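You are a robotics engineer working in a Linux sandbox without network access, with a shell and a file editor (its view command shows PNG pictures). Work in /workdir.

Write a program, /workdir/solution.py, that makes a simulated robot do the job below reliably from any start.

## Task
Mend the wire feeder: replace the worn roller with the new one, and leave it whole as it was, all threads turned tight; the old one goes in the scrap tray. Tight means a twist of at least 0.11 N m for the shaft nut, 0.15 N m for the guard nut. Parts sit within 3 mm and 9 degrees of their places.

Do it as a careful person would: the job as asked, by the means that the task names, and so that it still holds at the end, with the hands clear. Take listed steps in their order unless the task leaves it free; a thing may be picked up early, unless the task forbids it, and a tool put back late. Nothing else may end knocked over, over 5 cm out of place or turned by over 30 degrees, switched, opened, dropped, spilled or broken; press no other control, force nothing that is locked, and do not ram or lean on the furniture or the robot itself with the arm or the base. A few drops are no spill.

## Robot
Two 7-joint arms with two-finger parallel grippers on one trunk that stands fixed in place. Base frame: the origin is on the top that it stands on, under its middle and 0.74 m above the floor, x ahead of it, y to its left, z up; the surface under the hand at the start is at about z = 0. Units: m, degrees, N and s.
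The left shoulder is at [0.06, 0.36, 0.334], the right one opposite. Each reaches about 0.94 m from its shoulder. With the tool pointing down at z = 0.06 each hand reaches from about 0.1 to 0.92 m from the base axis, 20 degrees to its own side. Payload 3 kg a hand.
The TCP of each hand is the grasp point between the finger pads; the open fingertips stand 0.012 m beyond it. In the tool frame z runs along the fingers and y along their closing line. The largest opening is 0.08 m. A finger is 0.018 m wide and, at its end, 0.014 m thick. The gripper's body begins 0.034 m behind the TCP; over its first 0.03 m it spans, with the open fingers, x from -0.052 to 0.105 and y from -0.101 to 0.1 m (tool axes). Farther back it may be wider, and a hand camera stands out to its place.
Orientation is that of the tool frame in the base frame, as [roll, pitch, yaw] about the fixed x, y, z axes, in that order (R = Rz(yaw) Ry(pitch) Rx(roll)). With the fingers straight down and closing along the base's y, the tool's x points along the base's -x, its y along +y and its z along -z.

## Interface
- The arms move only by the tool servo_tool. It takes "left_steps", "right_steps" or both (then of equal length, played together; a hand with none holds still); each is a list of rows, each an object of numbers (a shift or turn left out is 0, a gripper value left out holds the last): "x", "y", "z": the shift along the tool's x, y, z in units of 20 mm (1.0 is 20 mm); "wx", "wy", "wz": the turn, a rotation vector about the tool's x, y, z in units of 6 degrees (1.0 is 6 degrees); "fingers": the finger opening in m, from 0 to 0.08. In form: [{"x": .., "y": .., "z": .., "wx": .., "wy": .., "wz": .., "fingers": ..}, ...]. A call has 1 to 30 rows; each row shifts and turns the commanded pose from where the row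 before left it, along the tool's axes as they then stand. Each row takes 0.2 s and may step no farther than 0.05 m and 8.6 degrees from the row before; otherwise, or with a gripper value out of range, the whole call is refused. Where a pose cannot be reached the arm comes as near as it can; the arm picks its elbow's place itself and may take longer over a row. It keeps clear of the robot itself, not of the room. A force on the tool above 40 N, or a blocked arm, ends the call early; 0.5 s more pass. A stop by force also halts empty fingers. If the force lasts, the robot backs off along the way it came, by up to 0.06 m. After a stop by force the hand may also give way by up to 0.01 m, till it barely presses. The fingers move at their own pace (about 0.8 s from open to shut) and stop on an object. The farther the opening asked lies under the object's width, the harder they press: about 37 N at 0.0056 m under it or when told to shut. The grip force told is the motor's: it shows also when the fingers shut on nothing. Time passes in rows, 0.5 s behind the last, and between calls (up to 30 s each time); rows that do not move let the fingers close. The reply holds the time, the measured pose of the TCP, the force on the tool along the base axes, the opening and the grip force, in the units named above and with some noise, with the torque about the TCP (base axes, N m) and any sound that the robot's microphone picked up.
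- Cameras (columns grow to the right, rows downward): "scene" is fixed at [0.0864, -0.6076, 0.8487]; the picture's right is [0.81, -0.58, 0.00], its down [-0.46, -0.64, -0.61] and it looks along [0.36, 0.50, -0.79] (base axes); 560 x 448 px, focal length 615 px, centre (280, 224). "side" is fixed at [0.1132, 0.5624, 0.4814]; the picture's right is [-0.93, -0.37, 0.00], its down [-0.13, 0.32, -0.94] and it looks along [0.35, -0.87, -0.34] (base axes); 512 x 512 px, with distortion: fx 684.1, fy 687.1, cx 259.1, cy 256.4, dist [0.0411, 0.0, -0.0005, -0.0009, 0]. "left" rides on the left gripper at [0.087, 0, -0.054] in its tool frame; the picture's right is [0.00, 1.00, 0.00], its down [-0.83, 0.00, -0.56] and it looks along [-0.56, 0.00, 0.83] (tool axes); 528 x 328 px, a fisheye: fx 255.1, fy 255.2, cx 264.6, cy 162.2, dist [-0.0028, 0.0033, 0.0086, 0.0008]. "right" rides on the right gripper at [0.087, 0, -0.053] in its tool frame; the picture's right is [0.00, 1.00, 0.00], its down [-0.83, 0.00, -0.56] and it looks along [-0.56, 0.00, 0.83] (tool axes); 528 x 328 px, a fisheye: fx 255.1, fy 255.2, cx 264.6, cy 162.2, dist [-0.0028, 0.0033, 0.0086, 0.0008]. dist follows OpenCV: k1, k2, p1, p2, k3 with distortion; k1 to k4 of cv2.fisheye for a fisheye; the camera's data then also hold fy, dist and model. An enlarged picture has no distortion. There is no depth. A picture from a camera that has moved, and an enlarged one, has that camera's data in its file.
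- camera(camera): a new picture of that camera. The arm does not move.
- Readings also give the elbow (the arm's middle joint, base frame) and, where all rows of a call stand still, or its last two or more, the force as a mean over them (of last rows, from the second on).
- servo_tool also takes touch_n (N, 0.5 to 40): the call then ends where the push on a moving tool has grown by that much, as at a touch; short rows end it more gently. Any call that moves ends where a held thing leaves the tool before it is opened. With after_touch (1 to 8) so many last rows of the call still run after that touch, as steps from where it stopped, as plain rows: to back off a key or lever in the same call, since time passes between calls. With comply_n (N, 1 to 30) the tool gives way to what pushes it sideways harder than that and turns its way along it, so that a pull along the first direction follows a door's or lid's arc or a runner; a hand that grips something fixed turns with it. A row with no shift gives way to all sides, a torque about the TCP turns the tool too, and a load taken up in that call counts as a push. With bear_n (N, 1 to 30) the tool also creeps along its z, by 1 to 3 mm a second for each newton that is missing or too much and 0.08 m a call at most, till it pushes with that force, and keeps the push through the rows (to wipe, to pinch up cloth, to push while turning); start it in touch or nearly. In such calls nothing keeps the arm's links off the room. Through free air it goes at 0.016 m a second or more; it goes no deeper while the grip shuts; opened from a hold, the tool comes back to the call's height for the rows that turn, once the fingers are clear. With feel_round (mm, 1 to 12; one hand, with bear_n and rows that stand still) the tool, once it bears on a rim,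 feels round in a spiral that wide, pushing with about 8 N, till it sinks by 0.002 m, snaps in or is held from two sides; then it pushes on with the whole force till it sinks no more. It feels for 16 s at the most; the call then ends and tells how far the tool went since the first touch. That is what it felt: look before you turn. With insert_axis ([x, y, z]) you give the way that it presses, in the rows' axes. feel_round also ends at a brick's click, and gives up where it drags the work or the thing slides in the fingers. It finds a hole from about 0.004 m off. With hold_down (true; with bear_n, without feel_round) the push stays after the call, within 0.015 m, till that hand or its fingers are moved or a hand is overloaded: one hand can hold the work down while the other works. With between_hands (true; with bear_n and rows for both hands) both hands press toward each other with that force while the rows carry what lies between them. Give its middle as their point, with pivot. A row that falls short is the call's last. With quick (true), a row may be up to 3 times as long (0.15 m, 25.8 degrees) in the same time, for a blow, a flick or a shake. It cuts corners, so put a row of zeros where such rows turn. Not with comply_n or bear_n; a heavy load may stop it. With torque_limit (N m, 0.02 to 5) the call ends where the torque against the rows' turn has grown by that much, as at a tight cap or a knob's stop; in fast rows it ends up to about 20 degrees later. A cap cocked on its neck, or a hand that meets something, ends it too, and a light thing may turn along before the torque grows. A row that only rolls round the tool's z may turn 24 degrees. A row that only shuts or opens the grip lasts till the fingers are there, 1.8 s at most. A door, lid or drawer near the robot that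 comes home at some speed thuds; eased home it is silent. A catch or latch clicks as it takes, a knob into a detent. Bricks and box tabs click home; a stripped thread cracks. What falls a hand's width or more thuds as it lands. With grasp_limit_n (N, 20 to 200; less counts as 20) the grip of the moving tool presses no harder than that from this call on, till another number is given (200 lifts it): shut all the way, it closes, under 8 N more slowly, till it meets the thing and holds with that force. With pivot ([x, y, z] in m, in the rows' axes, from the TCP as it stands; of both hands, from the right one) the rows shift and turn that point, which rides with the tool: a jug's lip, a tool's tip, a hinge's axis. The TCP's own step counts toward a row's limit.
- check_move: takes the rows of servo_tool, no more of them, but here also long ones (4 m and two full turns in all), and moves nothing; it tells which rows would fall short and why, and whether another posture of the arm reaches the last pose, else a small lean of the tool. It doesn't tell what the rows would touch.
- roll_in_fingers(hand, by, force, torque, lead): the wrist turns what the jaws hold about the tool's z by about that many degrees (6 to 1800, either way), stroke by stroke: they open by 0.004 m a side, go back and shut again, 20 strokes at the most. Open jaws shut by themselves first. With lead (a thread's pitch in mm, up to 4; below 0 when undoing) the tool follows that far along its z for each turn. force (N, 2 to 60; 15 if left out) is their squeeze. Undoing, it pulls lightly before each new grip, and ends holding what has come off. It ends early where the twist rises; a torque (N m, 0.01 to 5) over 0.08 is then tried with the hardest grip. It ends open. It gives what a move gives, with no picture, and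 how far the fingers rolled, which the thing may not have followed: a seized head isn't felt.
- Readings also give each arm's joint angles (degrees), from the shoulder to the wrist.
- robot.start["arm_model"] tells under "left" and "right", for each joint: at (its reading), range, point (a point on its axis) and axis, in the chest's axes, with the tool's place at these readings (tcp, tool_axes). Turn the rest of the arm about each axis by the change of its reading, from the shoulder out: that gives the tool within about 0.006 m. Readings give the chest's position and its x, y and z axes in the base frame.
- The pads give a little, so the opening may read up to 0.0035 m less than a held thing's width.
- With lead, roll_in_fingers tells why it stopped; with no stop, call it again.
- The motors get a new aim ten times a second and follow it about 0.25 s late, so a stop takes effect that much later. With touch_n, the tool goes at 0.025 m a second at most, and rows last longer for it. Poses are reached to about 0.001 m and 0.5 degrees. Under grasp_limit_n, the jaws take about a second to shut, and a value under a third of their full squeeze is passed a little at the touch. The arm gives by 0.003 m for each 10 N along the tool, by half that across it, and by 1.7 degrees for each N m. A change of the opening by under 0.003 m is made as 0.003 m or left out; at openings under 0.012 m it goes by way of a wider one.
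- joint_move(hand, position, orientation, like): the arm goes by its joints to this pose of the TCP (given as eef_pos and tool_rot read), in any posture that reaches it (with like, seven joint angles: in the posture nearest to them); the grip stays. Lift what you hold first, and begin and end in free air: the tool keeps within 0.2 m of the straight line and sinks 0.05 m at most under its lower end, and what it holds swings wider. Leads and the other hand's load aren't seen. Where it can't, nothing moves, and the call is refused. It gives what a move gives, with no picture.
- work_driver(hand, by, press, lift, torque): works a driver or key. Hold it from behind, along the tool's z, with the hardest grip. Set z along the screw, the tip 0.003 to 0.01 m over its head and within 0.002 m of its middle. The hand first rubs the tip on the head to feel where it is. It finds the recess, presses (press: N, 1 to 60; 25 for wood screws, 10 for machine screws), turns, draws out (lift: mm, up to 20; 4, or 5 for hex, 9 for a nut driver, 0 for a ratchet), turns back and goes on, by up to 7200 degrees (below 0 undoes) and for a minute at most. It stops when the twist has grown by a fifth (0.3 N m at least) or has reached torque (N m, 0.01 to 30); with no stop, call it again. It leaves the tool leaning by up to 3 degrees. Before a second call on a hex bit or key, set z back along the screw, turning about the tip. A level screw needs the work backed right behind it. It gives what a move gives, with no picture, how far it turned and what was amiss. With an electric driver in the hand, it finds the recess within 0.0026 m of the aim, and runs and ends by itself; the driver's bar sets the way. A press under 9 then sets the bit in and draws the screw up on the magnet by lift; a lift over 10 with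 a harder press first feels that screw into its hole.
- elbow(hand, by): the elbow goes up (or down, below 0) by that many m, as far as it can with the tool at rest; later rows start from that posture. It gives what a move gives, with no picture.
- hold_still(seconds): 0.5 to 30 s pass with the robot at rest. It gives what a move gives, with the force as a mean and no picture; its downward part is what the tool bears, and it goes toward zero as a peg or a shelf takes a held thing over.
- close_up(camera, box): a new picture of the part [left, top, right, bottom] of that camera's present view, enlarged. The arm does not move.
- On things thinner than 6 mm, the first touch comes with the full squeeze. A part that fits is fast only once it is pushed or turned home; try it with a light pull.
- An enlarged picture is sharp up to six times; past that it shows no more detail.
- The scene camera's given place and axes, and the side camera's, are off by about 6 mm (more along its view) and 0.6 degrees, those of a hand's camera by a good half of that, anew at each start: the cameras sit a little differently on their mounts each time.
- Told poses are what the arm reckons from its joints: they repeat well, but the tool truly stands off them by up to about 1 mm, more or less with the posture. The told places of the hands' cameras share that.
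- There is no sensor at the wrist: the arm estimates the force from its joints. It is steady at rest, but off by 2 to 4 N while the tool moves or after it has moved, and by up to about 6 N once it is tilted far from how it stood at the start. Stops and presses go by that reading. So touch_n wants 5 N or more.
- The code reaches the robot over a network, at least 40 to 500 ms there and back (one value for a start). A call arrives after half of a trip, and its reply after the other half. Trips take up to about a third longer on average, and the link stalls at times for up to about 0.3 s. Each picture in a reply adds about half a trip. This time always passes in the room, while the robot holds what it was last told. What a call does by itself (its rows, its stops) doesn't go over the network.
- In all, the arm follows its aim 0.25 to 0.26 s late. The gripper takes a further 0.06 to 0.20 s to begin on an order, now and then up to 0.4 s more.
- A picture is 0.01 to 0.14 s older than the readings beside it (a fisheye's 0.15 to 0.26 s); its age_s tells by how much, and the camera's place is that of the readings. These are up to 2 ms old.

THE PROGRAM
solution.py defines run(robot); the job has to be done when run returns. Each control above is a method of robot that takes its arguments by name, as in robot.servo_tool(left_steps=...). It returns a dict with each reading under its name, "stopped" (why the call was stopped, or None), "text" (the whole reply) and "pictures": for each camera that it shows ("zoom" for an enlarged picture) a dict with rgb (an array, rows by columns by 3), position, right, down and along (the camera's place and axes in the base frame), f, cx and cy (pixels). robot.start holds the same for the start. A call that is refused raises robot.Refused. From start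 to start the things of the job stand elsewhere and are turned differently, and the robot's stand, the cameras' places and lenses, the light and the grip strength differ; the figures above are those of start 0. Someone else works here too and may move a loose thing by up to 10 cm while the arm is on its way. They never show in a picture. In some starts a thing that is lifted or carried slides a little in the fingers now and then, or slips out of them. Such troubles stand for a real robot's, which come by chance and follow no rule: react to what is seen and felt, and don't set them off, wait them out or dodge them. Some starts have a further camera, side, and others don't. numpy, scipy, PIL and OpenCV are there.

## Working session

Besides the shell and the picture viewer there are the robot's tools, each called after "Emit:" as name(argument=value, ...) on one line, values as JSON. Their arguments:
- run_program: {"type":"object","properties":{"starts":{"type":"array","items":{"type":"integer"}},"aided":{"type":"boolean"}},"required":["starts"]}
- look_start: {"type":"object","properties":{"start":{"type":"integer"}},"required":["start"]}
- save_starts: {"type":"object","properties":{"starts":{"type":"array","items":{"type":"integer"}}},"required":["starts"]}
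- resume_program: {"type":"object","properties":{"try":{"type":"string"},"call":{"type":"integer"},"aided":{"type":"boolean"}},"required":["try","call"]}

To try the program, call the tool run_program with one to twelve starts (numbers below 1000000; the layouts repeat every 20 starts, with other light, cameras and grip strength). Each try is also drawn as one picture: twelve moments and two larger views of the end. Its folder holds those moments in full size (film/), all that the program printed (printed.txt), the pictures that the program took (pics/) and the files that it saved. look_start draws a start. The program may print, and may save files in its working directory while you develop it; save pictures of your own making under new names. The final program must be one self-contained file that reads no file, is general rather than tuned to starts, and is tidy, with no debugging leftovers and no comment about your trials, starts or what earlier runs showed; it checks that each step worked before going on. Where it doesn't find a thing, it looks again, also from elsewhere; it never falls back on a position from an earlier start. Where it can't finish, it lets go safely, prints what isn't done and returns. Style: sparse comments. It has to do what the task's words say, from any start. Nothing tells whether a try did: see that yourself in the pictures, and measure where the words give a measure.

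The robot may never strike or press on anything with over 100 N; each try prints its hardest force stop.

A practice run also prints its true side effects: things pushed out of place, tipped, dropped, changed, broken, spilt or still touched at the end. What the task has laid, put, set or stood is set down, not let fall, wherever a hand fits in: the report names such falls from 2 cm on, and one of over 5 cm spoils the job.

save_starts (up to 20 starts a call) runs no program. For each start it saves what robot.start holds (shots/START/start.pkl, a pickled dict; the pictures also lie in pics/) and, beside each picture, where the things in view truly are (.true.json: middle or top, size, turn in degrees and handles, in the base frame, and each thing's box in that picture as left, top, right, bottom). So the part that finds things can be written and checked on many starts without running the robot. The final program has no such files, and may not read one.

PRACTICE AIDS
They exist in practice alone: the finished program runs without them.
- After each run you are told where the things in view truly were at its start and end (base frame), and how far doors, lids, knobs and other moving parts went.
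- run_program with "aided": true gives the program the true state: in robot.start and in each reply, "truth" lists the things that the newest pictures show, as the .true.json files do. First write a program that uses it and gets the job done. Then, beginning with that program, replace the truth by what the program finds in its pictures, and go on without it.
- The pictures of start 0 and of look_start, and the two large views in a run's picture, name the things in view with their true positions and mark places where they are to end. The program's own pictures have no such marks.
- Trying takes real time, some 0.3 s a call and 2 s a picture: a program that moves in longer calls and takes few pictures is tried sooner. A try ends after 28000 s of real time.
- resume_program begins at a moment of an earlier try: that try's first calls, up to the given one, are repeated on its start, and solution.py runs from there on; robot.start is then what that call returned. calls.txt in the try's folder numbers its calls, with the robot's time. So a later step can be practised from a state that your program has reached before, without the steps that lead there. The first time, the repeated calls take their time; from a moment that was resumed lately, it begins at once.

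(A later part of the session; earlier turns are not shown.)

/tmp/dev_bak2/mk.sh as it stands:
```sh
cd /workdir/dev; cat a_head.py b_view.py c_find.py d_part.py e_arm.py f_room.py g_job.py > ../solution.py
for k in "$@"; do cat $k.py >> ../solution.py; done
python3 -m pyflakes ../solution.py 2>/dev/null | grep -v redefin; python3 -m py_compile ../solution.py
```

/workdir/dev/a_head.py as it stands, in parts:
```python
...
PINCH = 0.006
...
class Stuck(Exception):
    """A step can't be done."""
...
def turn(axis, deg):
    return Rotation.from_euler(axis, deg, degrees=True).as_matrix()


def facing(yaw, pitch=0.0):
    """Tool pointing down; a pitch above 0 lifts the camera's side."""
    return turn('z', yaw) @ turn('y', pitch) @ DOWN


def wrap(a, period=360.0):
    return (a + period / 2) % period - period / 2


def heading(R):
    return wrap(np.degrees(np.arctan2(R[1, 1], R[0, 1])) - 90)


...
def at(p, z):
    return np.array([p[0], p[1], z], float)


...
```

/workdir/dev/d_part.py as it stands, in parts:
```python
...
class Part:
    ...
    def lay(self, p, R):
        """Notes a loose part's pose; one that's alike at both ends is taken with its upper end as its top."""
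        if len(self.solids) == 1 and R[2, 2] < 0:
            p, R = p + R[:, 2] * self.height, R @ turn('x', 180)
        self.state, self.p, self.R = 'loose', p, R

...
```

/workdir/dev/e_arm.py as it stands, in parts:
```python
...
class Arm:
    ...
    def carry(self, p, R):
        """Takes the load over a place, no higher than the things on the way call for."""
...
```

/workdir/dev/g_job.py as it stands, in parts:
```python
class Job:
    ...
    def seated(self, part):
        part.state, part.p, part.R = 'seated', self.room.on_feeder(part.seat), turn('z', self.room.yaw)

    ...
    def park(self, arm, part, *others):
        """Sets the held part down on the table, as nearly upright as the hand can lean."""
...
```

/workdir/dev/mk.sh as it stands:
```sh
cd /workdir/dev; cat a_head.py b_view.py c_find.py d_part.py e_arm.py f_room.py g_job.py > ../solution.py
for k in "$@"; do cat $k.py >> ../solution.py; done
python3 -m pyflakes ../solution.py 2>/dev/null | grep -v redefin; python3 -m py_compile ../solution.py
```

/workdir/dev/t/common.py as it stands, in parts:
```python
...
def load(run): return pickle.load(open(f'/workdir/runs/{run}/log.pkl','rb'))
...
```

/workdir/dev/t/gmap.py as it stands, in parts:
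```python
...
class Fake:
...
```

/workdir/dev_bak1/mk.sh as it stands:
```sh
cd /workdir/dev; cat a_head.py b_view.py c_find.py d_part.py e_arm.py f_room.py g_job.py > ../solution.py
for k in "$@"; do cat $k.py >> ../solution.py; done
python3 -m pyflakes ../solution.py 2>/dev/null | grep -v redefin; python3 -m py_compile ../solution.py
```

```bash
cd /workdir; sed -n 24,34p runs/047_start311/log.txt | cut -c1-220; sed -n 52,70p runs/047_start318/log.txt | cut -c1-220
```

```text
 133.9    close_on L guard nut -> True | tcp [ 318.7 -227.3  123.3] F [1.6 2.  1.1] w 0.0236 | est [ 318.2 -227.6  103.7] 0 t0 held true [ 318 -228  113] y158.0 t0
 137.0    roll -240 dz 0.8 [ 318.8 -227.8  124.1] F [ 1.5 -3.1 -6.9] Tz 0.03 w 0.0236 [ 92  35 -27 106  22  44  61] true [ 318 -228  114] y38.0 t0
 143.6    close_on L guard nut -> True | tcp [ 318.6 -227.5  123.9] F [ 1.6  0.2 -0.8] w 0.0236 | est [ 318.2 -227.6  104.3] 0 t0 held true [ 318 -228  114] y38.0 t0
 146.4    roll -239 dz 4.1 [ 318.7 -227.7  128. ] F [-1.5  0.6 -1.8] Tz 0.09 w 0.0236 [ 91  34 -27 106  22  45  62] true [ 318 -228  118] y-82.0 t0
 148.7     creep 0.1346 -> False | tcp [ 318.9 -227.6  134.6] F [ 0.8 -0.6 -1.8] w 0.0236
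 148.7    draw_up L guard nut -> None | tcp [ 318.9 -227.6  134.6] F [ 0.8 -0.6 -1.8] w 0.0236 | est [ 318.2 -227.6  104.3] 0 t0 held true [ 318 -228  124] y-82.0 t0
 148.7   > park L guard nut #82
 148.7    choose L [24] guard nut 4 -> ([ 178.  -161.8   19.6] y-90/p-0 0.0355)
 151.3      INJECT guard nut [ 297.3 -217.5  170.2]
 153.8      SLIP guard nut [ 297.  -218.4  150.6]
 153.8  > search guard nut #87
 191.2  > remove yoke #114
 198.9   swing_to [400. 360. 420.] y-90/p0 -> True | tcp [400.  360.1 419.1] F [1.6 1.  0.5] w 0.0253
 206.9   creep 0.0800 -> False | tcp [ 395.2 -130.8   80.3] F [ 0.8 -0.2 -0.4] w 0.0801
 208.3   close_on R yoke -> True | tcp [ 395.4 -130.4   80.4] F [ 1.  -1.8 -0.9] w 0.0693 | est [ 395.1 -130.6   45. ] -0 t0 held true [ 395 -130   60] y-90.0 t0
 213.4    creep 0.1084 -> False | tcp [ 396.1 -130.1  108.1] F [ 1.6 -1.1 -1.1] w 0.0693
 213.4   draw_up R yoke -> None | tcp [ 396.1 -130.1  108.1] F [ 1.6 -1.1 -1.1] w 0.0693 | est [ 395.1 -130.6   45. ] -0 t0 held true [ 396 -130   88] y-90.0 t0
 215.8    INJECT yoke [ 386.4 -178.3  147.5]
 218.9    SLIP yoke [ 386.1 -178.1  112. ]
 218.9  > search yoke #128
 218.9   > locate yoke [ 380.1 -135.5    0. ] 0.0700 #128
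 231.8    swing_to [380.1 -95.5 319.4] y-90/p0 -> True | tcp [380.6 -94.7 319.9] F [ 2.  -1.1 -0.2] w 0.0801
 244.8    fit_pose 3 views 0.37 [ 434.8 -133.    83.9] t10 true [ 476 -119   15] y-86.0 t91
 244.8   locate -> (-0.0859 [ 437.4 -132.8   68.6] y-180/p-170) | est [ 386.1 -178.1  112. ] -0 t0 lost true [ 476 -119   15] y-86.0 t91
 283.0   > locate yoke [470. -94.   0.] 0.0307 #157
 303.0    fit_pose 3 views 0.61 [ 476.3 -119.    14.6] t87 true [ 476 -119   15] y-86.0 t91
 303.0   locate -> (0.1461 [ 460.9 -120.1   13.8] y4/p-93) | est [ 386.1 -178.1  112. ] -0 t0 lost true [ 476 -119   15] y-86.0 t91
 303.0  > remove yoke #173
 319.9   swing_to [400. 360. 420.] y-90/p0 -> True | tcp [399.7 360.1 420.1] F [0.7 0.4 0.1] w 0.0801
 319.9  > remove shaft nut #177
```

```bash
cd /workdir; cat dev/t/spots.py; ls dev/t; cat dev/lib.py | head -60
```

```text
import sys, pickle; sys.path.insert(0, '/workdir/dev/t')
from gmap import *
import cv2, time
R = pickle.load(open('/workdir/dev/t/rooms.pkl', 'rb'))
tiles = []
for s in sorted(R):
    j = Job(Fake()); r = j.room
    for k in 'shaft yaw tray tray_yaw table unknown skyline'.split(): setattr(r, k, R[s][k])
    for p in j.parts[:-1]: j.seated(p)
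    j.new.lay(at(R[s]['new'], 0), np.eye(3)); j.yoke.state = "held"
    arm = j.left; paths = []
    for part in (j.guard_nut, j.guard, j.shaft_nut, j.collar) + ((j.worn,) if s in (1, 2) else ()):
        arm.p = arm.aim_p = part.p + UP * 0.03; arm.R = arm.aim_R = facing(part.hand_yaw)
        part.state = 'held'; part.twist = arm.R.T; part.offset = np.array([0, 0, part.waist + PINCH]); arm.load = part
        def sd(a, pt, plan):
            paths.append([arm.p, *r.gates(arm.p, plan[0]), plan[0]]); pt.lay(at(plan[0], 0), plan[1] @ pt.twist); return True
        j.set_down = sd
        j.park(arm, part, *([j.right] if part is j.worn else []))
    G = grid((0.3, -0.1), 0.33, 0.002, 0)[25:-25]
    h = np.maximum(r.relief(G, None, 0), on_map(r.unknown, G))
    im = cv2.applyColorMap(np.uint8(np.clip(np.sqrt(h / 0.2), 0, 1) * 255), cv2.COLORMAP_VIRIDIS)
    for path in paths: cv2.polylines(im, [np.int32([((q[:2] - G[0, 0, :2]) / 0.002)[::-1] for q in path])], False, (255, 255, 255))
    im = np.ascontiguousarray(im[::-1, ::-1]); cv2.putText(im, str(s), (4, 16), 0, 0.5, (0, 0, 255)); tiles.append(im)
cv2.imwrite('/workdir/m1.png', np.vstack([np.hstack(tiles[i:i + 5]) for i in range(0, 20, 5)]))
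a.txt
b.txt
cases.py
chg.py
common.py
gmap.py
loc.py
loc2.py
loc3.py
neg.py
rooms.pkl
rooms.py
spots.py
v1.py
v2.py
v3.py
v4.py
v5.py
v6.py
v7.py
import numpy as np, cv2, pickle, time
from scipy.spatial.transform import Rotation as Rot

def rot_of(rpy): return Rot.from_euler('xyz', rpy, degrees=True).as_matrix()
DOWN = np.diag([-1.0, 1.0, -1.0])
def Rz(a): return Rot.from_euler('z', a, degrees=True).as_matrix()
def Ry(a): return Rot.from_euler('y', a, degrees=True).as_matrix()
def Rx(a): return Rot.from_euler('x', a, degrees=True).as_matrix()
def down(yaw=0.0, pitch=0.0): return Rz(yaw) @ Ry(pitch) @ DOWN
LOG=[]
class Arm:
    def __init__(s, robot, side):
        s.robot, s.side = robot, side
        s.take(robot.start); s.sync()
    def sync(s): s.cp, s.cR = s.p.copy(), s.R.copy()
    def take(s, r):
        s.r = r
        s.p = np.array(r[s.side+'_eef_pos'], float)
        s.R = rot_of(r[s.side+'_tool_rot'])
        s.F = np.array(r[s.side+'_ft_force'], float)
        s.T = np.array(r[s.side+'_wrist_torque'], float)
        s.w = r[s.side+'_grip_width']
        s.g = r[s.side+'_grasp_force']
        s.q = np.array(r[s.side+'_joint angles'], float)
        return r
    def rows(s, p0, R0, p1, R1, step=0.04, turn=8.0):
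        rv = Rot.from_matrix(R0.T @ R1).as_rotvec()
        d = np.asarray(p1) - p0
        n = int(max(1, np.ceil(np.linalg.norm(d)/step), np.ceil(np.degrees(np.linalg.norm(rv))/turn)))
        out = []
        for i in range(n):
            Ri = R0 @ Rot.from_rotvec(rv*i/n).as_matrix()
            t = Ri.T @ d / n / 0.02
            w = np.degrees(rv)/n/6
            out.append(dict(x=t[0], y=t[1], z=t[2], wx=w[0], wy=w[1], wz=w[2]))
        return [{k: float(v) for k, v in r.items()} for r in out]
    def servo(s, rows, **kw):
        return s.take(s.robot.servo_tool(**{s.side+'_steps': rows}, **kw))
    def go(s, p, R=None, step=0.04, turn=8.0, fingers=None, **kw):
        R = s.cR if R is None else R
        p = np.asarray(p, float)
        rows = s.rows(s.cp, s.cR, p, R, step, turn)
        if fingers is not None: rows[0]['fingers'] = fingers
        for i in range(0, len(rows), 30):
            r = s.servo(rows[i:i+30], **kw)
            if r['stopped']: break
        s.cp, s.cR = p, R
        if r['stopped']: s.sync()
        elif np.linalg.norm(s.p-p)>0.005:
            print('SHORT'); s.sync()
        return r
    def show(s, tag=''):
        e=(s.p-s.cp)*1000; er=np.degrees(Rot.from_matrix(s.R@s.cR.T).as_rotvec())
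        print(tag, 't', s.r['time'], 'p', s.p.round(4), 'err',e.round(1),er.round(1), 'yaw', round((s.r[s.side+'_tool_rot'][2]+360)%360-180,1), 'F', s.F, 'T', s.T, 'w', s.w, 'g', s.g, 'q', s.q.round(0), 'stop', s.r['stopped'])
    def extra(s):
        print('   ',[l for l in s.r['text'].split('\n') if not l.startswith(('left','right_','chest','time'))])
    def shot(s, tag, P=None, half=60, box=None):
        if box is None and P is not None:
            Rc=s.R@CAM_R; pic=dict(position=s.p+s.R@CAM_T,right=Rc[:,0],down=Rc[:,1],along=Rc[:,2],f=255.1,fy=255.2,cx=264.6,cy=162.2,dist=[-0.0028, 0.0033, 0.0086, 0.0008],model='fisheye')
            u,v=project(pic,np.asarray(P,float))[0]
```

```bash
cd /workdir; python3 - <<'E'
import sys
sys.path.insert(0,'/workdir/dev'); from ed import F
with F('g_job') as f:
    f.rep("""                cost = lean / 12 + abs(wrap(heading(R) - self.room.yaw - part.hand_yaw)) / 180 + 4 * abs(R[2, 1])
""","""                cost = lean / 12 + abs(wrap(heading(R) - self.room.yaw - part.hand_yaw)) / 180 + 4 * abs(R[2, 1])
                cost += 4 * (part is self.guard and a != part.hand_yaw)
""")
    f.rep("""            raise Stuck(f'the {part.name} was not found')
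        part.lay(p, R)
""","""            raise Stuck(f'the {part.name} was not found')
        if part is self.guard and R[:, 0] @ part.R[:, 0] < 0:
            R = R @ turn('z', 180)
        part.lay(p, R)
""")
with F('e_arm') as f:
    f.rep("""            part.state, part.p = 'lost', self.p + self.R @ part.offset
""","""            part.state, part.p, part.R = 'lost', self.p + self.R @ part.offset, self.R @ part.twist
""")
E
bash dev/mk.sh; head -20 dev/t/gmap.py
cat > dev/t/carry.py <<'E'
import sys, pickle; sys.path.insert(0, '/workdir/dev/t')
from gmap import *
R = pickle.load(open('/workdir/dev/t/rooms.pkl', 'rb'))
for s in sorted(R):
    j = Job(Fake()); r = j.room
    for k in 'shaft yaw tray tray_yaw table unknown skyline'.split(): setattr(r, k, R[s][k])
    for p in j.parts[:-1]: j.seated(p)
    j.new.lay(at(R[s]['new'], 0), np.eye(3))
    arm = j.left; out = []
    for part in (j.guard_nut, j.guard, j.shaft_nut, j.collar):
        arm.p = arm.aim_p = at(part.p, part.tip + 0.004 + part.waist + PINCH); arm.R = arm.aim_R = facing(part.hand_yaw)
        part.state = 'held'; part.twist = arm.R.T; part.offset = np.array([0, 0, part.waist + PINCH]); arm.load = part
        def sd(a, pt, plan):
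            a.hover = lambda p, R: out.append('HOVER') or True
            a.follow = lambda poses: out.append('%d' % (1e3 * max(p[2] for p, _ in poses))) or True
            a.q[2] = 0
            a.carry(plan[0], plan[1]); out.append(str((plan[0][:2] * 1e3).astype(int))); pt.lay(at(plan[0], 0), plan[1] @ pt.twist); return True
        j.set_down = sd
        j.park(arm, part)
        if part is j.guard: j.yoke.state = 'held'
    print(s, (r.shaft[:2] * 1e3).round(), *out)
E
python3 dev/t/carry.py
```

```text
import sys, pickle; sys.path.insert(0, '/workdir')
import numpy as np, importlib.util
src = ''.join(open('/workdir/dev/%s.py' % n).read() for n in 'a_head b_view c_find d_part e_arm f_room g_job'.split())
exec(src)
from multiprocessing import Pool
class Fake:
    Refused = Exception
    start = pickle.load(open('/workdir/shots/0/start.pkl', 'rb'))
    def check_move(self, **k): return {'text': ''}
def make(shaft=(0.368, -0.13, 0)):
    j = Job(Fake()); r = j.room
    r.shaft, r.yaw, r.tray, r.tray_yaw = np.array(shaft), 0.0, np.array([0.4, -0.4, 0]), 0.0
    r.unknown = np.zeros(MAP.shape[:2]); r.table = np.ones(MAP.shape[:2])
    return j
def one(a):
    name, how, x, y = a
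    j = make(); r = j.room
    k = [p.name for p in j.parts].index(name); part = j.parts[k]
    for i, p in enumerate(j.parts[:-1]):
        j.seated(p)
0 [ 367. -129.] 138 [ 225 -137] 139 [217 -33] 110 [ 225 -202] 104 [ 177 -169]
1 [ 318. -230.] HOVER [177 -97] HOVER [249  54] 110 [185 -33] 104 [ 161 -154]
2 [ 368. -230.] 138 [ 225 -106] 139 [225   6] 110 [ 193 -169] 107 [306  54]
3 [ 368. -130.] 138 [ 225 -106] 139 [225  -2] 110 [ 169 -137] 111 [313 150]
4 [ 368. -130.] 138 [ 225 -130] 139 [225 -25] 110 [ 225 -194] 104 [ 177 -162]
5 [ 368. -131.] 138 [ 225 -113] 139 [225  -9] 111 [306 142] 104 [ 169 -130]
6 [ 368. -130.] 138 [225 -81] 139 [225  22] 110 [ 225 -202] 104 [ 249 -137]
7 [ 368. -129.] 138 [ 225 -130] 139 [225 -25] 110 [ 225 -194] 104 [ 177 -162]
8 [ 368. -129.] 138 [225 -97] 140 [225   6] 110 [ 177 -146] 104 [169 -90]
9 [ 368. -180.] 138 [ 225 -178] 139 [225 -74] 110 [258  78] 104 [298 126]
10 [ 368. -130.] 138 [ 225 -130] 139 [225 -25] 110 [ 225 -194] 104 [ 177 -162]
11 [ 319. -180.] 138 [ 177 -162] 139 [177 -57] 111 [249  94] 104 [193  62]
12 [ 318. -130.] 138 [ 177 -137] 139 [177  46] 110 [177 -74] 104 [ 209 -186]
13 [ 368. -130.] 138 [ 225 -130] 139 [225 -25] 110 [ 225 -194] 104 [ 177 -162]
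14 [ 368. -130.] 138 [ 225 -130] 139 [225 -25] 110 [ 201 -186] 111 [313 150]
15 [ 368. -130.] 138 [ 225 -130] 139 [225 -25] 110 [ 177 -169] 104 [ 234 -186]
16 [ 368. -130.] 138 [ 225 -130] 139 [225 -25] 110 [ 225 -194] 104 [ 177 -162]
17 [ 367. -130.] 138 [ 225 -130] 140 [225 -25] 110 [ 185 -178] 111 [313 150]
18 [ 368. -130.] 138 [ 225 -113] 139 [225  -9] 110 [ 169 -137] 111 [313 150]
19 [ 368. -130.] 138 [ 225 -130] 139 [225 -25] 110 [ 225 -194] 104 [ 177 -162]
```

```bash
cd /workdir; bash dev/mk.sh z_dbg; wc -l solution.py
```

```text
1674 solution.py
```

Emit:
run_program(starts=[400,401,402,403,404,405,406,407,408,409,410,411])

```text
start 400: the program ran to its end; ended at 864 s after 530 calls; force stops 0; side effects: none; picture: runs/048_start400/film.png
truly, at the start (base frame, m): new roller middle [0.288, -0.252, 0.008], turned 86.0 degrees; shaft collar middle [0.368, -0.13, 0.069], turned -90.0 degrees; pressure yoke middle [0.395, -0.13, 0.06], turned -90.0 degrees; roller guard middle [0.368, -0.13, 0.106], turned -90.0 degrees; shaft nut middle [0.368, -0.13, 0.082], turned -90.0 degrees; guard nut middle [0.368, -0.178, 0.109], turned -90.0 degrees; worn roller middle [0.368, -0.13, 0.057], turned -90.0 degrees; scrap top [0.377, -0.346, 0.004], turned -15.0 degrees; feeder leaflet middle [0.623, -0.209, 0.133], turned -88.0 degrees; spool nut middle [0.38, 0.0, 0.098], turned -90.0 degrees; scrap tray middle [0.377, -0.346, 0.015], turned -15.0 degrees; wire spool middle [0.38, 0.0, 0.068], turned -90.0 degrees
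truly, at the end (base frame, m): new roller middle [0.368, -0.13, 0.057], turned -179.0 degrees; shaft collar middle [0.369, -0.13, 0.069], turned -88.0 degrees; pressure yoke middle [0.395, -0.13, 0.06], turned -90.0 degrees; roller guard middle [0.368, -0.13, 0.106], turned -90.0 degrees; shaft nut middle [0.368, -0.13, 0.082], turned 32.0 degrees; guard nut middle [0.368, -0.178, 0.108], turned -134.0 degrees; worn roller middle [0.377, -0.346, 0.012], turned -61.0 degrees; scrap top [0.377, -0.346, 0.004], turned -15.0 degrees; spoon leaf middle [0.395, 0.332, 0.034], turned -90.0 degrees; petal holder middle [0.475, 0.355, 0.019], turned -90.0 degrees; stem parts board middle [0.375, 0.315, 0.011], turned -90.0 degrees; centre disc middle [0.475, 0.27, 0.014], turned 90.0 degrees; flower leaflet middle [0.639, 0.495, 0.133], turned -90.0 degrees
slip worn roller z80; found worn roller [ 0  0 49] t0; The feeder is mended.

start 401: the program ran to its end; ended at 1174 s after 662 calls; force stops 1, the hardest at 40 N; side effects: none; picture: runs/048_start401/film.png
truly, at the start (base frame, m): new roller middle [0.208, -0.195, 0.008], turned -112.0 degrees; shaft collar middle [0.318, -0.23, 0.069], turned -90.0 degrees; pressure yoke middle [0.345, -0.23, 0.06], turned -90.0 degrees; roller guard middle [0.318, -0.23, 0.106], turned -90.0 degrees; shaft nut middle [0.318, -0.23, 0.082], turned -90.0 degrees; guard nut middle [0.318, -0.278, 0.109], turned -90.0 degrees; worn roller middle [0.318, -0.23, 0.057], turned -90.0 degrees; scrap top [0.273, -0.419, 0.004], turned -93.0 degrees; feeder leaflet middle [0.58, -0.18, 0.133], turned -94.0 degrees; spool nut middle [0.33, -0.1, 0.098], turned -90.0 degrees; wire spool middle [0.33, -0.1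, 0.068], turned -90.0 degrees; scrap tray middle [0.273, -0.419, 0.015], turned -93.0 degrees; centre disc middle [0.425, 0.17, 0.014], turned 90.0 degrees
truly, at the end (base frame, m): new roller middle [0.318, -0.23, 0.057], turned -90.0 degrees; shaft collar middle [0.318, -0.231, 0.069], turned -100.0 degrees; pressure yoke middle [0.345, -0.23, 0.06], turned -90.0 degrees; roller guard middle [0.318, -0.23, 0.106], turned -90.0 degrees; shaft nut middle [0.318, -0.23, 0.082], turned -102.0 degrees; guard nut middle [0.318, -0.278, 0.108], turned -161.0 degrees; worn roller middle [0.268, -0.414, 0.012], turned -22.0 degrees; scrap top [0.273, -0.419, 0.004], turned -93.0 degrees; flower leaflet middle [0.589, 0.395, 0.133], turned -90.0 degrees; spoon petal middle [0.413, 0.54, 0.049], turned 0.0 degrees; spoon leaf middle [0.345, 0.232, 0.034], turned -90.0 degrees; spoon petal middle [0.323, 0.54, 0.049], turned 0.0 degrees; flower stand middle [0.31, 0.395, 0.095], turned -90.0 degrees; petal holder middle [0.425, 0.255, 0.019], turned -90.0 degrees; scrap tray middle [0.273, -0.419, 0.015], turned -93.0 degrees; spoon leaf middle [0.275, 0.232, 0.034], turned -90.0 degrees
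found worn roller [ -49 -183    4] t0; found worn roller [ -49 -182    4] t0; The feeder is mended.

start 402: the program ran to its end; ended at 978 s after 613 calls; force stops 0; side effects: none; picture: runs/048_start402/film.png
truly, at the start (base frame, m): new roller middle [0.257, -0.205, 0.008], turned -129.0 degrees; shaft collar middle [0.368, -0.23, 0.069], turned -90.0 degrees; pressure yoke middle [0.395, -0.23, 0.06], turned -90.0 degrees; roller guard middle [0.368, -0.23, 0.106], turned -90.0 degrees; shaft nut middle [0.368, -0.23, 0.082], turned -90.0 degrees; guard nut middle [0.368, -0.278, 0.109], turned -90.0 degrees; worn roller middle [0.368, -0.23, 0.057], turned -90.0 degrees; scrap top [0.247, -0.44, 0.004], turned 167.0 degrees; spool nut middle [0.38, -0.1, 0.098], turned -90.0 degrees; wire spool middle [0.38, -0.1, 0.068], turned -90.0 degrees; feeder leaflet middle [0.603, -0.194, 0.133], turned -91.0 degrees; scrap tray middle [0.247, -0.44, 0.015], turned 167.0 degrees
truly, at the end (base frame, m): new roller middle [0.368, -0.23, 0.057], turned 178.0 degrees; shaft collar middle [0.368, -0.23, 0.069], turned -89.0 degrees; pressure yoke middle [0.395, -0.23, 0.06], turned -90.0 degrees; roller guard middle [0.368, -0.23, 0.106], turned -90.0 degrees; shaft nut middle [0.368, -0.23, 0.082], turned -171.0 degrees; guard nut middle [0.368, -0.278, 0.108], turned 169.0 degrees; worn roller middle [0.245, -0.439, 0.012], turned -143.0 degrees; scrap top [0.247, -0.44, 0.004], turned 167.0 degrees; flower stand middle [0.36, 0.395, 0.095], turned -90.0 degrees; flower leaflet middle [0.639, 0.395, 0.133], turned -90.0 degrees; spoon petal middle [0.373, 0.54, 0.049], turned 0.0 degrees; spoon leaf middle [0.395, 0.232, 0.034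], turned -90.0 degrees; spoon petal middle [0.463, 0.54, 0.049], turned 0.0 degrees; scrap tray middle [0.247, -0.44, 0.015], turned 167.0 degrees; spoon leaf middle [0.325, 0.232, 0.034], turned -90.0 degrees; petal holder middle [0.475, 0.255, 0.019], turned -90.0 degrees
slip guard nut z72; found guard nut [-116   38    0] t0; found worn roller [-122 -208    4] t0; found worn roller [-123 -208    4] t0; The feeder is mended.

start 403: the program ran to its end; ended at 895 s after 523 calls; force stops 0; side effects: none; picture: runs/048_start403/film.png
truly, at the start (base frame, m): new roller middle [0.383, -0.279, 0.008], turned -130.0 degrees; shaft collar middle [0.368, -0.13, 0.069], turned -90.0 degrees; pressure yoke middle [0.395, -0.13, 0.06], turned -90.0 degrees; roller guard middle [0.368, -0.13, 0.106], turned -90.0 degrees; shaft nut middle [0.368, -0.13, 0.082], turned -90.0 degrees; guard nut middle [0.368, -0.178, 0.109], turned -90.0 degrees; worn roller middle [0.368, -0.13, 0.057], turned -90.0 degrees; scrap top [0.235, -0.213, 0.004], turned 22.0 degrees; spool nut middle [0.38, 0.0, 0.098], turned -90.0 degrees; feeder leaflet middle [0.628, -0.114, 0.133], turned -91.0 degrees; wire spool middle [0.38, 0.0, 0.068], turned -90.0 degrees; centre disc middle [0.475, 0.27, 0.014], turned 90.0 degrees; scrap tray middle [0.235, -0.213, 0.015], turned 22.0 degrees; petal holder middle [0.475, 0.355, 0.019], turned -90.0 degrees
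truly, at the end (base frame, m): new roller middle [0.368, -0.13, 0.057], turned -89.0 degrees; shaft collar middle [0.368, -0.13, 0.069], turned -90.0 degrees; pressure yoke middle [0.395, -0.13, 0.06], turned -90.0 degrees; roller guard middle [0.368, -0.13, 0.106], turned -90.0 degrees; shaft nut middle [0.368, -0.13, 0.082], turned 46.0 degrees; guard nut middle [0.368, -0.178, 0.108], turned -24.0 degrees; worn roller middle [0.235, -0.212, 0.012], turned -115.0 degrees; scrap top [0.235, -0.213, 0.004], turned 22.0 degrees; spoon leaf middle [0.395, 0.332, 0.034], turned -90.0 degrees; petal holder middle [0.475, 0.355, 0.019], turned -90.0 degrees; stem sleeve middle [0.265, 0.37, 0.028], turned 90.0 degrees; stem parts board middle [0.375, 0.315, 0.011], turned -90.0 degrees; centre disc middle [0.475, 0.27, 0.014], turned 90.0 degrees; flower leaflet middle [0.639, 0.495, 0.133], turned -90.0 degrees
The feeder is mended.

start 404: the program ran to its end; ended at 1097 s after 642 calls; force stops 0; side effects: none; picture: runs/048_start404/film.png
truly, at the start (base frame, m): new roller middle [0.468, -0.202, 0.008], turned -10.0 degrees; shaft collar middle [0.368, -0.13, 0.069], turned -90.0 degrees; pressure yoke middle [0.395, -0.13, 0.06], turned -90.0 degrees; roller guard middle [0.368, -0.13, 0.106], turned -90.0 degrees; shaft nut middle [0.368, -0.13, 0.082], turned -90.0 degrees; guard nut middle [0.368, -0.178, 0.109], turned -90.0 degrees; worn roller middle [0.368, -0.13, 0.057], turned -90.0 degrees; scrap top [0.43, -0.354, 0.004], turned -73.0 degrees; spool nut middle [0.38, 0.0, 0.098], turned -90.0 degrees; feeder leaflet middle [0.639, -0.111, 0.133], turned -91.0 degrees; wire spool middle [0.38, 0.0, 0.068], turned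 -90.0 degrees; scrap tray middle [0.43, -0.354, 0.015], turned -73.0 degrees
truly, at the end (base frame, m): new roller middle [0.368, -0.13, 0.057], turned 89.0 degrees; shaft collar middle [0.368, -0.13, 0.069], turned -79.0 degrees; pressure yoke middle [0.395, -0.13, 0.06], turned -90.0 degrees; roller guard middle [0.368, -0.13, 0.106], turned -90.0 degrees; shaft nut middle [0.368, -0.13, 0.082], turned 92.0 degrees; guard nut middle [0.368, -0.178, 0.108], turned 101.0 degrees; worn roller middle [0.43, -0.356, 0.012], turned -27.0 degrees; scrap top [0.43, -0.354, 0.004], turned -73.0 degrees; spoon leaf middle [0.395, 0.332, 0.034], turned -90.0 degrees; spoon leaf middle [0.325, 0.332, 0.034], turned -90.0 degrees; petal holder middle [0.475, 0.355, 0.019], turned -90.0 degrees; stem sleeve middle [0.265, 0.37, 0.028], turned 90.0 degrees; stem sleeve middle [0.265, 0.315, 0.028], turned 90.0 degrees; stem parts board middle [0.375, 0.315, 0.011], turned -90.0 degrees; centre disc middle [0.475, 0.27, 0.014], turned 90.0 degrees; stem sleeve middle [0.265, 0.26, 0.028], turned 90.0 degrees
slip shaft nut z58; found shaft nut [-69 -94  12] t92; found shaft nut [-146  -62   12] t91; found shaft nut [-166  -55    4] t50; found shaft nut [-143  -60    0] t0; found worn roller [  61 -226    4] t0; The feeder is mended.

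start 405: the program ran to its end; ended at 896 s after 514 calls; force stops 0; side effects: none; picture: runs/048_start405/film.png
truly, at the start (base frame, m): new roller middle [0.2, -0.186, 0.008], turned -96.0 degrees; shaft collar middle [0.368, -0.13, 0.069], turned -90.0 degrees; pressure yoke middle [0.395, -0.13, 0.06], turned -90.0 degrees; roller guard middle [0.368, -0.13, 0.106], turned -90.0 degrees; shaft nut middle [0.368, -0.13, 0.082], turned -90.0 degrees; guard nut middle [0.368, -0.178, 0.109], turned -90.0 degrees; worn roller middle [0.368, -0.13, 0.057], turned -90.0 degrees; scrap top [0.406, -0.324, 0.004], turned 86.0 degrees; feeder leaflet middle [0.617, -0.069, 0.133], turned -91.0 degrees; spool nut middle [0.38, 0.0, 0.098], turned -90.0 degrees; wire spool middle [0.38, 0.0, 0.068], turned -90.0 degrees; scrap tray middle [0.406, -0.324, 0.015], turned 86.0 degrees
truly, at the end (base frame, m): new roller middle [0.368, -0.13, 0.057], turned -90.0 degrees; shaft collar middle [0.368, -0.13, 0.069], turned -108.0 degrees; pressure yoke middle [0.395, -0.13, 0.06], turned -90.0 degrees; roller guard middle [0.368, -0.13, 0.106], turned -90.0 degrees; shaft nut middle [0.368, -0.13, 0.082], turned 148.0 degrees; guard nut middle [0.368, -0.178, 0.108], turned 85.0 degrees; worn roller middle [0.403, -0.322, 0.012], turned 133.0 degrees; scrap top [0.406, -0.324, 0.004], turned 86.0 degrees; spoon leaf middle [0.395, 0.332, 0.034], turned -90.0 degrees; spoon leaf middle [0.325, 0.332, 0.034], turned -90.0 degrees; petal holder middle [0.475, 0.355, 0.019], turned -90.0 degrees; stem sleeve middle [0.265, 0.37, 0.028], turned 90.0 degrees; stem sleeve middle [0.265, 0.315, 0.028], turned 90.0 degrees; stem parts board middle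 [0.375, 0.315, 0.011], turned -90.0 degrees; centre disc middle [0.475, 0.27, 0.014], turned 90.0 degrees; stem sleeve middle [0.265, 0.26, 0.028], turned 90.0 degrees
The feeder is mended.

start 406: the program ran to its end; ended at 824 s after 521 calls; force stops 0; side effects: none; picture: runs/048_start406/film.png
truly, at the start (base frame, m): new roller middle [0.185, -0.142, 0.008], turned -163.0 degrees; shaft collar middle [0.368, -0.13, 0.069], turned -90.0 degrees; pressure yoke middle [0.395, -0.13, 0.06], turned -90.0 degrees; roller guard middle [0.368, -0.13, 0.106], turned -90.0 degrees; shaft nut middle [0.368, -0.13, 0.082], turned -90.0 degrees; guard nut middle [0.368, -0.178, 0.109], turned -90.0 degrees; worn roller middle [0.368, -0.13, 0.057], turned -90.0 degrees; scrap top [0.357, -0.325, 0.004], turned 48.0 degrees; feeder leaflet middle [0.587, -0.114, 0.133], turned -77.0 degrees; spool nut middle [0.38, 0.0, 0.098], turned -90.0 degrees; wire spool middle [0.38, 0.0, 0.068], turned -90.0 degrees; scrap tray middle [0.357, -0.325, 0.015], turned 48.0 degrees; centre disc middle [0.475, 0.27, 0.014], turned 90.0 degrees; petal holder middle [0.475, 0.355, 0.019], turned -90.0 degrees
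truly, at the end (base frame, m): new roller middle [0.368, -0.13, 0.057], turned -90.0 degrees; shaft collar middle [0.368, -0.13, 0.069], turned -101.0 degrees; pressure yoke middle [0.395, -0.13, 0.06], turned -90.0 degrees; roller guard middle [0.368, -0.13, 0.106], turned -91.0 degrees; shaft nut middle [0.368, -0.13, 0.082], turned 26.0 degrees; guard nut middle [0.368, -0.178, 0.108], turned -130.0 degrees; worn roller middle [0.357, -0.326, 0.012], turned 134.0 degrees; scrap top [0.357, -0.325, 0.004], turned 48.0 degrees; spoon leaf middle [0.395, 0.332, 0.034], turned -90.0 degrees; spoon leaf middle [0.325, 0.332, 0.034], turned -90.0 degrees; petal holder middle [0.475, 0.355, 0.019], turned -90.0 degrees; stem sleeve middle [0.265, 0.37, 0.028], turned 90.0 degrees; stem sleeve middle [0.265, 0.315, 0.028], turned 90.0 degrees; stem parts board middle [0.375, 0.315, 0.011], turned -90.0 degrees; centre disc middle [0.475, 0.27, 0.014], turned 90.0 degrees; stem sleeve middle [0.265, 0.26, 0.028], turned 90.0 degrees
The feeder is mended.

start 407: the program ran to its end; ended at 1058 s after 644 calls; force stops 0; side effects: none; picture: runs/048_start407/film.png
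truly, at the start (base frame, m): new roller middle [0.282, -0.353, 0.008], turned 31.0 degrees; shaft collar middle [0.368, -0.13, 0.069], turned -90.0 degrees; pressure yoke middle [0.395, -0.13, 0.06], turned -90.0 degrees; roller guard middle [0.368, -0.13, 0.106], turned -90.0 degrees; shaft nut middle [0.368, -0.13, 0.082], turned -90.0 degrees; guard nut middle [0.368, -0.178, 0.109], turned -90.0 degrees; worn roller middle [0.368, -0.13, 0.057], turned -90.0 degrees; scrap top [0.408, -0.329, 0.004], turned -96.0 degrees; feeder leaflet middle [0.636, -0.154, 0.133], turned -88.0 degrees; spool nut middle [0.38, 0.0, 0.098], turned -90.0 degrees; wire spool middle [0.38, 0.0, 0.068], turned -90.0 degrees; scrap tray middle [0.408, -0.329, 0.015], turned -96.0 degrees
truly, at the end (base frame, m): new roller middle [0.368, -0.13, 0.057], turned 91.0 degrees; shaft collar middle [0.369, -0.13, 0.069], turned 178.0 degrees; pressure yoke middle [0.395, -0.13, 0.06], turned -90.0 degrees; roller guard middle [0.368, -0.13, 0.106], turned -91.0 degrees; shaft nut middle [0.368, -0.13, 0.082], turned 29.0 degrees; guard nut middle [0.368, -0.178, 0.108], turned 97.0 degrees; worn roller middle [0.405, -0.332, 0.012], turned 150.0 degrees; scrap top [0.408, -0.329, 0.004], turned -96.0 degrees; spoon leaf middle [0.395, 0.332, 0.034], turned -90.0 degrees; spoon leaf middle [0.325, 0.332, 0.034], turned -90.0 degrees; petal holder middle [0.475, 0.355, 0.019], turned -90.0 degrees; stem sleeve middle [0.265, 0.37, 0.028], turned 90.0 degrees; stem sleeve middle [0.265, 0.315, 0.028], turned 90.0 degrees; stem parts board middle [0.375, 0.315, 0.011], turned -90.0 degrees; centre disc middle [0.475, 0.27, 0.014], turned 90.0 degrees; stem sleeve middle [0.265, 0.26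, 0.028], turned 90.0 degrees
slip collar z63; found collar [-75   1   0] t0; found collar [-75   1   0] t0; The feeder is mended.

start 408: the program ran to its end; ended at 925 s after 520 calls; force stops 0; side effects: none; picture: runs/048_start408/film.png
truly, at the start (base frame, m): new roller middle [0.257, -0.166, 0.008], turned 91.0 degrees; shaft collar middle [0.368, -0.13, 0.069], turned -90.0 degrees; pressure yoke middle [0.395, -0.13, 0.06], turned -90.0 degrees; roller guard middle [0.368, -0.13, 0.106], turned -90.0 degrees; shaft nut middle [0.368, -0.13, 0.082], turned -90.0 degrees; guard nut middle [0.368, -0.178, 0.109], turned -90.0 degrees; worn roller middle [0.368, -0.13, 0.057], turned -90.0 degrees; scrap top [0.43, -0.339, 0.004], turned -88.0 degrees; feeder leaflet middle [0.623, -0.002, 0.133], turned -91.0 degrees; spool nut middle [0.38, 0.0, 0.098], turned -90.0 degrees; wire spool middle [0.38, 0.0, 0.068], turned -90.0 degrees; scrap tray middle [0.43, -0.339, 0.015], turned -88.0 degrees; centre disc middle [0.475, 0.27, 0.014], turned 90.0 degrees
truly, at the end (base frame, m): new roller middle [0.368, -0.13, 0.057], turned 2.0 degrees; shaft collar middle [0.368, -0.13, 0.069], turned -101.0 degrees; pressure yoke middle [0.395, -0.13, 0.06], turned -90.0 degrees; roller guard middle [0.368, -0.129, 0.106], turned -90.0 degrees; shaft nut middle [0.368, -0.13, 0.082], turned 32.0 degrees; guard nut middle [0.368, -0.178, 0.108], turned -152.0 degrees; worn roller middle [0.429, -0.338, 0.012], turned -29.0 degrees; scrap top [0.43, -0.339, 0.004], turned -88.0 degrees; spoon leaf middle [0.395, 0.332, 0.034], turned -90.0 degrees; spoon leaf middle [0.325, 0.332, 0.034], turned -90.0 degrees; petal holder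 middle [0.475, 0.355, 0.019], turned -90.0 degrees; stem sleeve middle [0.265, 0.37, 0.028], turned 90.0 degrees; stem sleeve middle [0.265, 0.315, 0.028], turned 90.0 degrees; stem parts board middle [0.375, 0.315, 0.011], turned -90.0 degrees; centre disc middle [0.475, 0.27, 0.014], turned 90.0 degrees; stem sleeve middle [0.265, 0.26, 0.028], turned 90.0 degrees
found worn roller [  61 -208    4] t0; The feeder is mended.

start 409: the program ran to its end; ended at 941 s after 545 calls; force stops 0; side effects: wf yoke on the floor; picture: runs/048_start409/film.png
truly, at the start (base frame, m): new roller middle [0.299, -0.373, 0.008], turned -8.0 degrees; shaft collar middle [0.368, -0.18, 0.069], turned -90.0 degrees; pressure yoke middle [0.395, -0.18, 0.06], turned -90.0 degrees; roller guard middle [0.368, -0.18, 0.106], turned -90.0 degrees; shaft nut middle [0.368, -0.18, 0.082], turned -90.0 degrees; guard nut middle [0.368, -0.228, 0.109], turned -90.0 degrees; worn roller middle [0.368, -0.18, 0.057], turned -90.0 degrees; scrap top [0.482, -0.386, 0.004], turned -58.0 degrees; spool nut middle [0.38, -0.05, 0.098], turned -90.0 degrees; scrap tray middle [0.482, -0.386, 0.015], turned -58.0 degrees; feeder leaflet middle [0.611, -0.084, 0.133], turned -88.0 degrees; wire spool middle [0.38, -0.05, 0.068], turned -90.0 degrees; centre disc middle [0.475, 0.22, 0.014], turned 90.0 degrees
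truly, at the end (base frame, m): new roller middle [0.368, -0.18, 0.057], turned -1.0 degrees; shaft collar middle [0.368, -0.18, 0.069], turned -92.0 degrees; pressure yoke middle [0.356, -0.517, -0.725], turned -10.0 degrees; roller guard middle [0.226, -0.083, 0.011], turned -90.0 degrees; shaft nut middle [0.368, -0.18, 0.082], turned 135.0 degrees; guard nut middle [0.231, -0.182, 0.01], turned 138.0 degrees; worn roller middle [0.479, -0.383, 0.012], turned -88.0 degrees; scrap top [0.482, -0.386, 0.004], turned -58.0 degrees; spoon leaf middle [0.395, 0.282, 0.034], turned -90.0 degrees; spoon leaf middle [0.325, 0.282, 0.034], turned -90.0 degrees; petal holder middle [0.475, 0.305, 0.019], turned -90.0 degrees; stem sleeve middle [0.265, 0.32, 0.028], turned 90.0 degrees; flower stand middle [0.36, 0.445, 0.095], turned -90.0 degrees; flower leaflet middle [0.639, 0.445, 0.133], turned -90.0 degrees; stem sleeve middle [0.265, 0.265, 0.028], turned 90.0 degrees; stem parts board middle [0.375, 0.265, 0.011], turned -90.0 degrees
slip guard nut z40; found guard nut [-136   -2    0] t0; found worn roller [ 109 -203    4] t0; slip yoke z135; found yoke [198  72  16] t39; Stopped: the yoke is out of reach. Not done: fit the yoke, fit the guard, fit the guard nut.

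start 410: the program ran to its end; ended at 879 s after 537 calls; force stops 0; side effects: none; picture: runs/048_start410/film.png
truly, at the start (base frame, m): new roller middle [0.38, -0.301, 0.008], turned 132.0 degrees; shaft collar middle [0.368, -0.13, 0.069], turned -90.0 degrees; pressure yoke middle [0.395, -0.13, 0.06], turned -90.0 degrees; roller guard middle [0.368, -0.13, 0.106], turned -90.0 degrees; shaft nut middle [0.368, -0.13, 0.082], turned -90.0 degrees; guard nut middle [0.368, -0.178, 0.109], turned -90.0 degrees; worn roller middle [0.368, -0.13, 0.057], turned -90.0 degrees; scrap top [0.258, -0.31, 0.004], turned -4.0 degrees; feeder leaflet middle [0.585, -0.07, 0.133], turned -78.0 degrees; spool nut middle [0.38, 0.0, 0.098], turned -90.0 degrees; wire spool middle [0.38, 0.0, 0.068], turned -90.0 degrees; scrap tray middle [0.258, -0.31, 0.015], turned -4.0 degrees; centre disc middle [0.475, 0.27, 0.014], turned 90.0 degrees
truly, at the end (base frame, m): new roller middle [0.368, -0.13, 0.057], turned 87.0 degrees; shaft collar middle [0.369, -0.129, 0.069], turned -89.0 degrees; pressure yoke middle [0.395, -0.13, 0.06], turned -90.0 degrees; roller guard middle [0.368, -0.13, 0.106], turned -90.0 degrees; shaft nut middle [0.368, -0.13, 0.082], turned 45.0 degrees; guard nut middle [0.368, -0.178, 0.108], turned -128.0 degrees; worn roller middle [0.257, -0.31, 0.012], turned -139.0 degrees; scrap top [0.258, -0.31, 0.004], turned -4.0 degrees; spoon leaf middle [0.395, 0.332, 0.034], turned -90.0 degrees; spoon leaf middle [0.325, 0.332, 0.034], turned -90.0 degrees; petal holder middle [0.475, 0.355, 0.019], turned -90.0 degrees; stem sleeve middle [0.265, 0.37, 0.028], turned 90.0 degrees; stem sleeve middle [0.265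, 0.315, 0.028], turned 90.0 degrees; stem parts board middle [0.375, 0.315, 0.011], turned -90.0 degrees; centre disc middle [0.475, 0.27, 0.014], turned 90.0 degrees; stem sleeve middle [0.265, 0.26, 0.028], turned 90.0 degrees
slip worn roller z65; found worn roller [ 0  0 49] t0; The feeder is mended.

start 411: the program ran to its end; ended at 586 s after 321 calls; force stops 0; side effects: none; picture: runs/048_start411/film.png
truly, at the start (base frame, m): new roller middle [0.212, -0.236, 0.008], turned -175.0 degrees; shaft collar middle [0.318, -0.18, 0.069], turned -90.0 degrees; pressure yoke middle [0.345, -0.18, 0.06], turned -90.0 degrees; roller guard middle [0.318, -0.18, 0.106], turned -90.0 degrees; shaft nut middle [0.318, -0.18, 0.082], turned -90.0 degrees; guard nut middle [0.318, -0.228, 0.109], turned -90.0 degrees; worn roller middle [0.318, -0.18, 0.057], turned -90.0 degrees; scrap top [0.278, -0.36, 0.004], turned 91.0 degrees; feeder leaflet middle [0.548, -0.065, 0.133], turned -84.0 degrees; scrap tray middle [0.278, -0.36, 0.015], turned 91.0 degrees; spool nut middle [0.33, -0.05, 0.098], turned -90.0 degrees; wire spool middle [0.33, -0.05, 0.068], turned -90.0 degrees; centre disc middle [0.425, 0.22, 0.014], turned 90.0 degrees
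truly, at the end (base frame, m): new roller middle [0.212, -0.236, 0.008], turned -175.0 degrees; shaft collar middle [0.195, 0.061, 0.004], turned -90.0 degrees; pressure yoke middle [0.345, -0.18, 0.06], turned -90.0 degrees; roller guard middle [0.178, -0.059, 0.011], turned -90.0 degrees; shaft nut middle [0.251, 0.093, 0.009], turned -81.0 degrees; guard nut middle [0.178, -0.163, 0.01], turned 174.0 degrees; worn roller middle [0.277, -0.36, 0.012], turned -148.0 degrees; scrap top [0.278, -0.36, 0.004], turned 91.0 degrees; flower leaflet middle [0.589, 0.445, 0.133], turned -90.0 degrees; spoon leaf middle [0.345, 0.282, 0.034], turned -90.0 degrees; petal holder middle [0.425, 0.305, 0.019], turned -90.0 degrees; spoon leaf middle [0.275, 0.282, 0.034], turned -90.0 degrees; flower stand middle [0.31, 0.445, 0.095], turned -90.0 degrees; centre disc middle [0.425, 0.22, 0.014], turned 90.0 degrees; stem parts board middle [0.325, 0.265, 0.011], turned -90.0 degrees; spoon petal middle [0.413, 0.59, 0.049], turned 0.0 degrees
found worn roller [ -40 -180    4] t0; Stopped: the new roller is out of reach. Not done: fit the new roller, fit the collar, fit the shaft nut, fit the yoke, fit the guard, fit the guard nut.
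```

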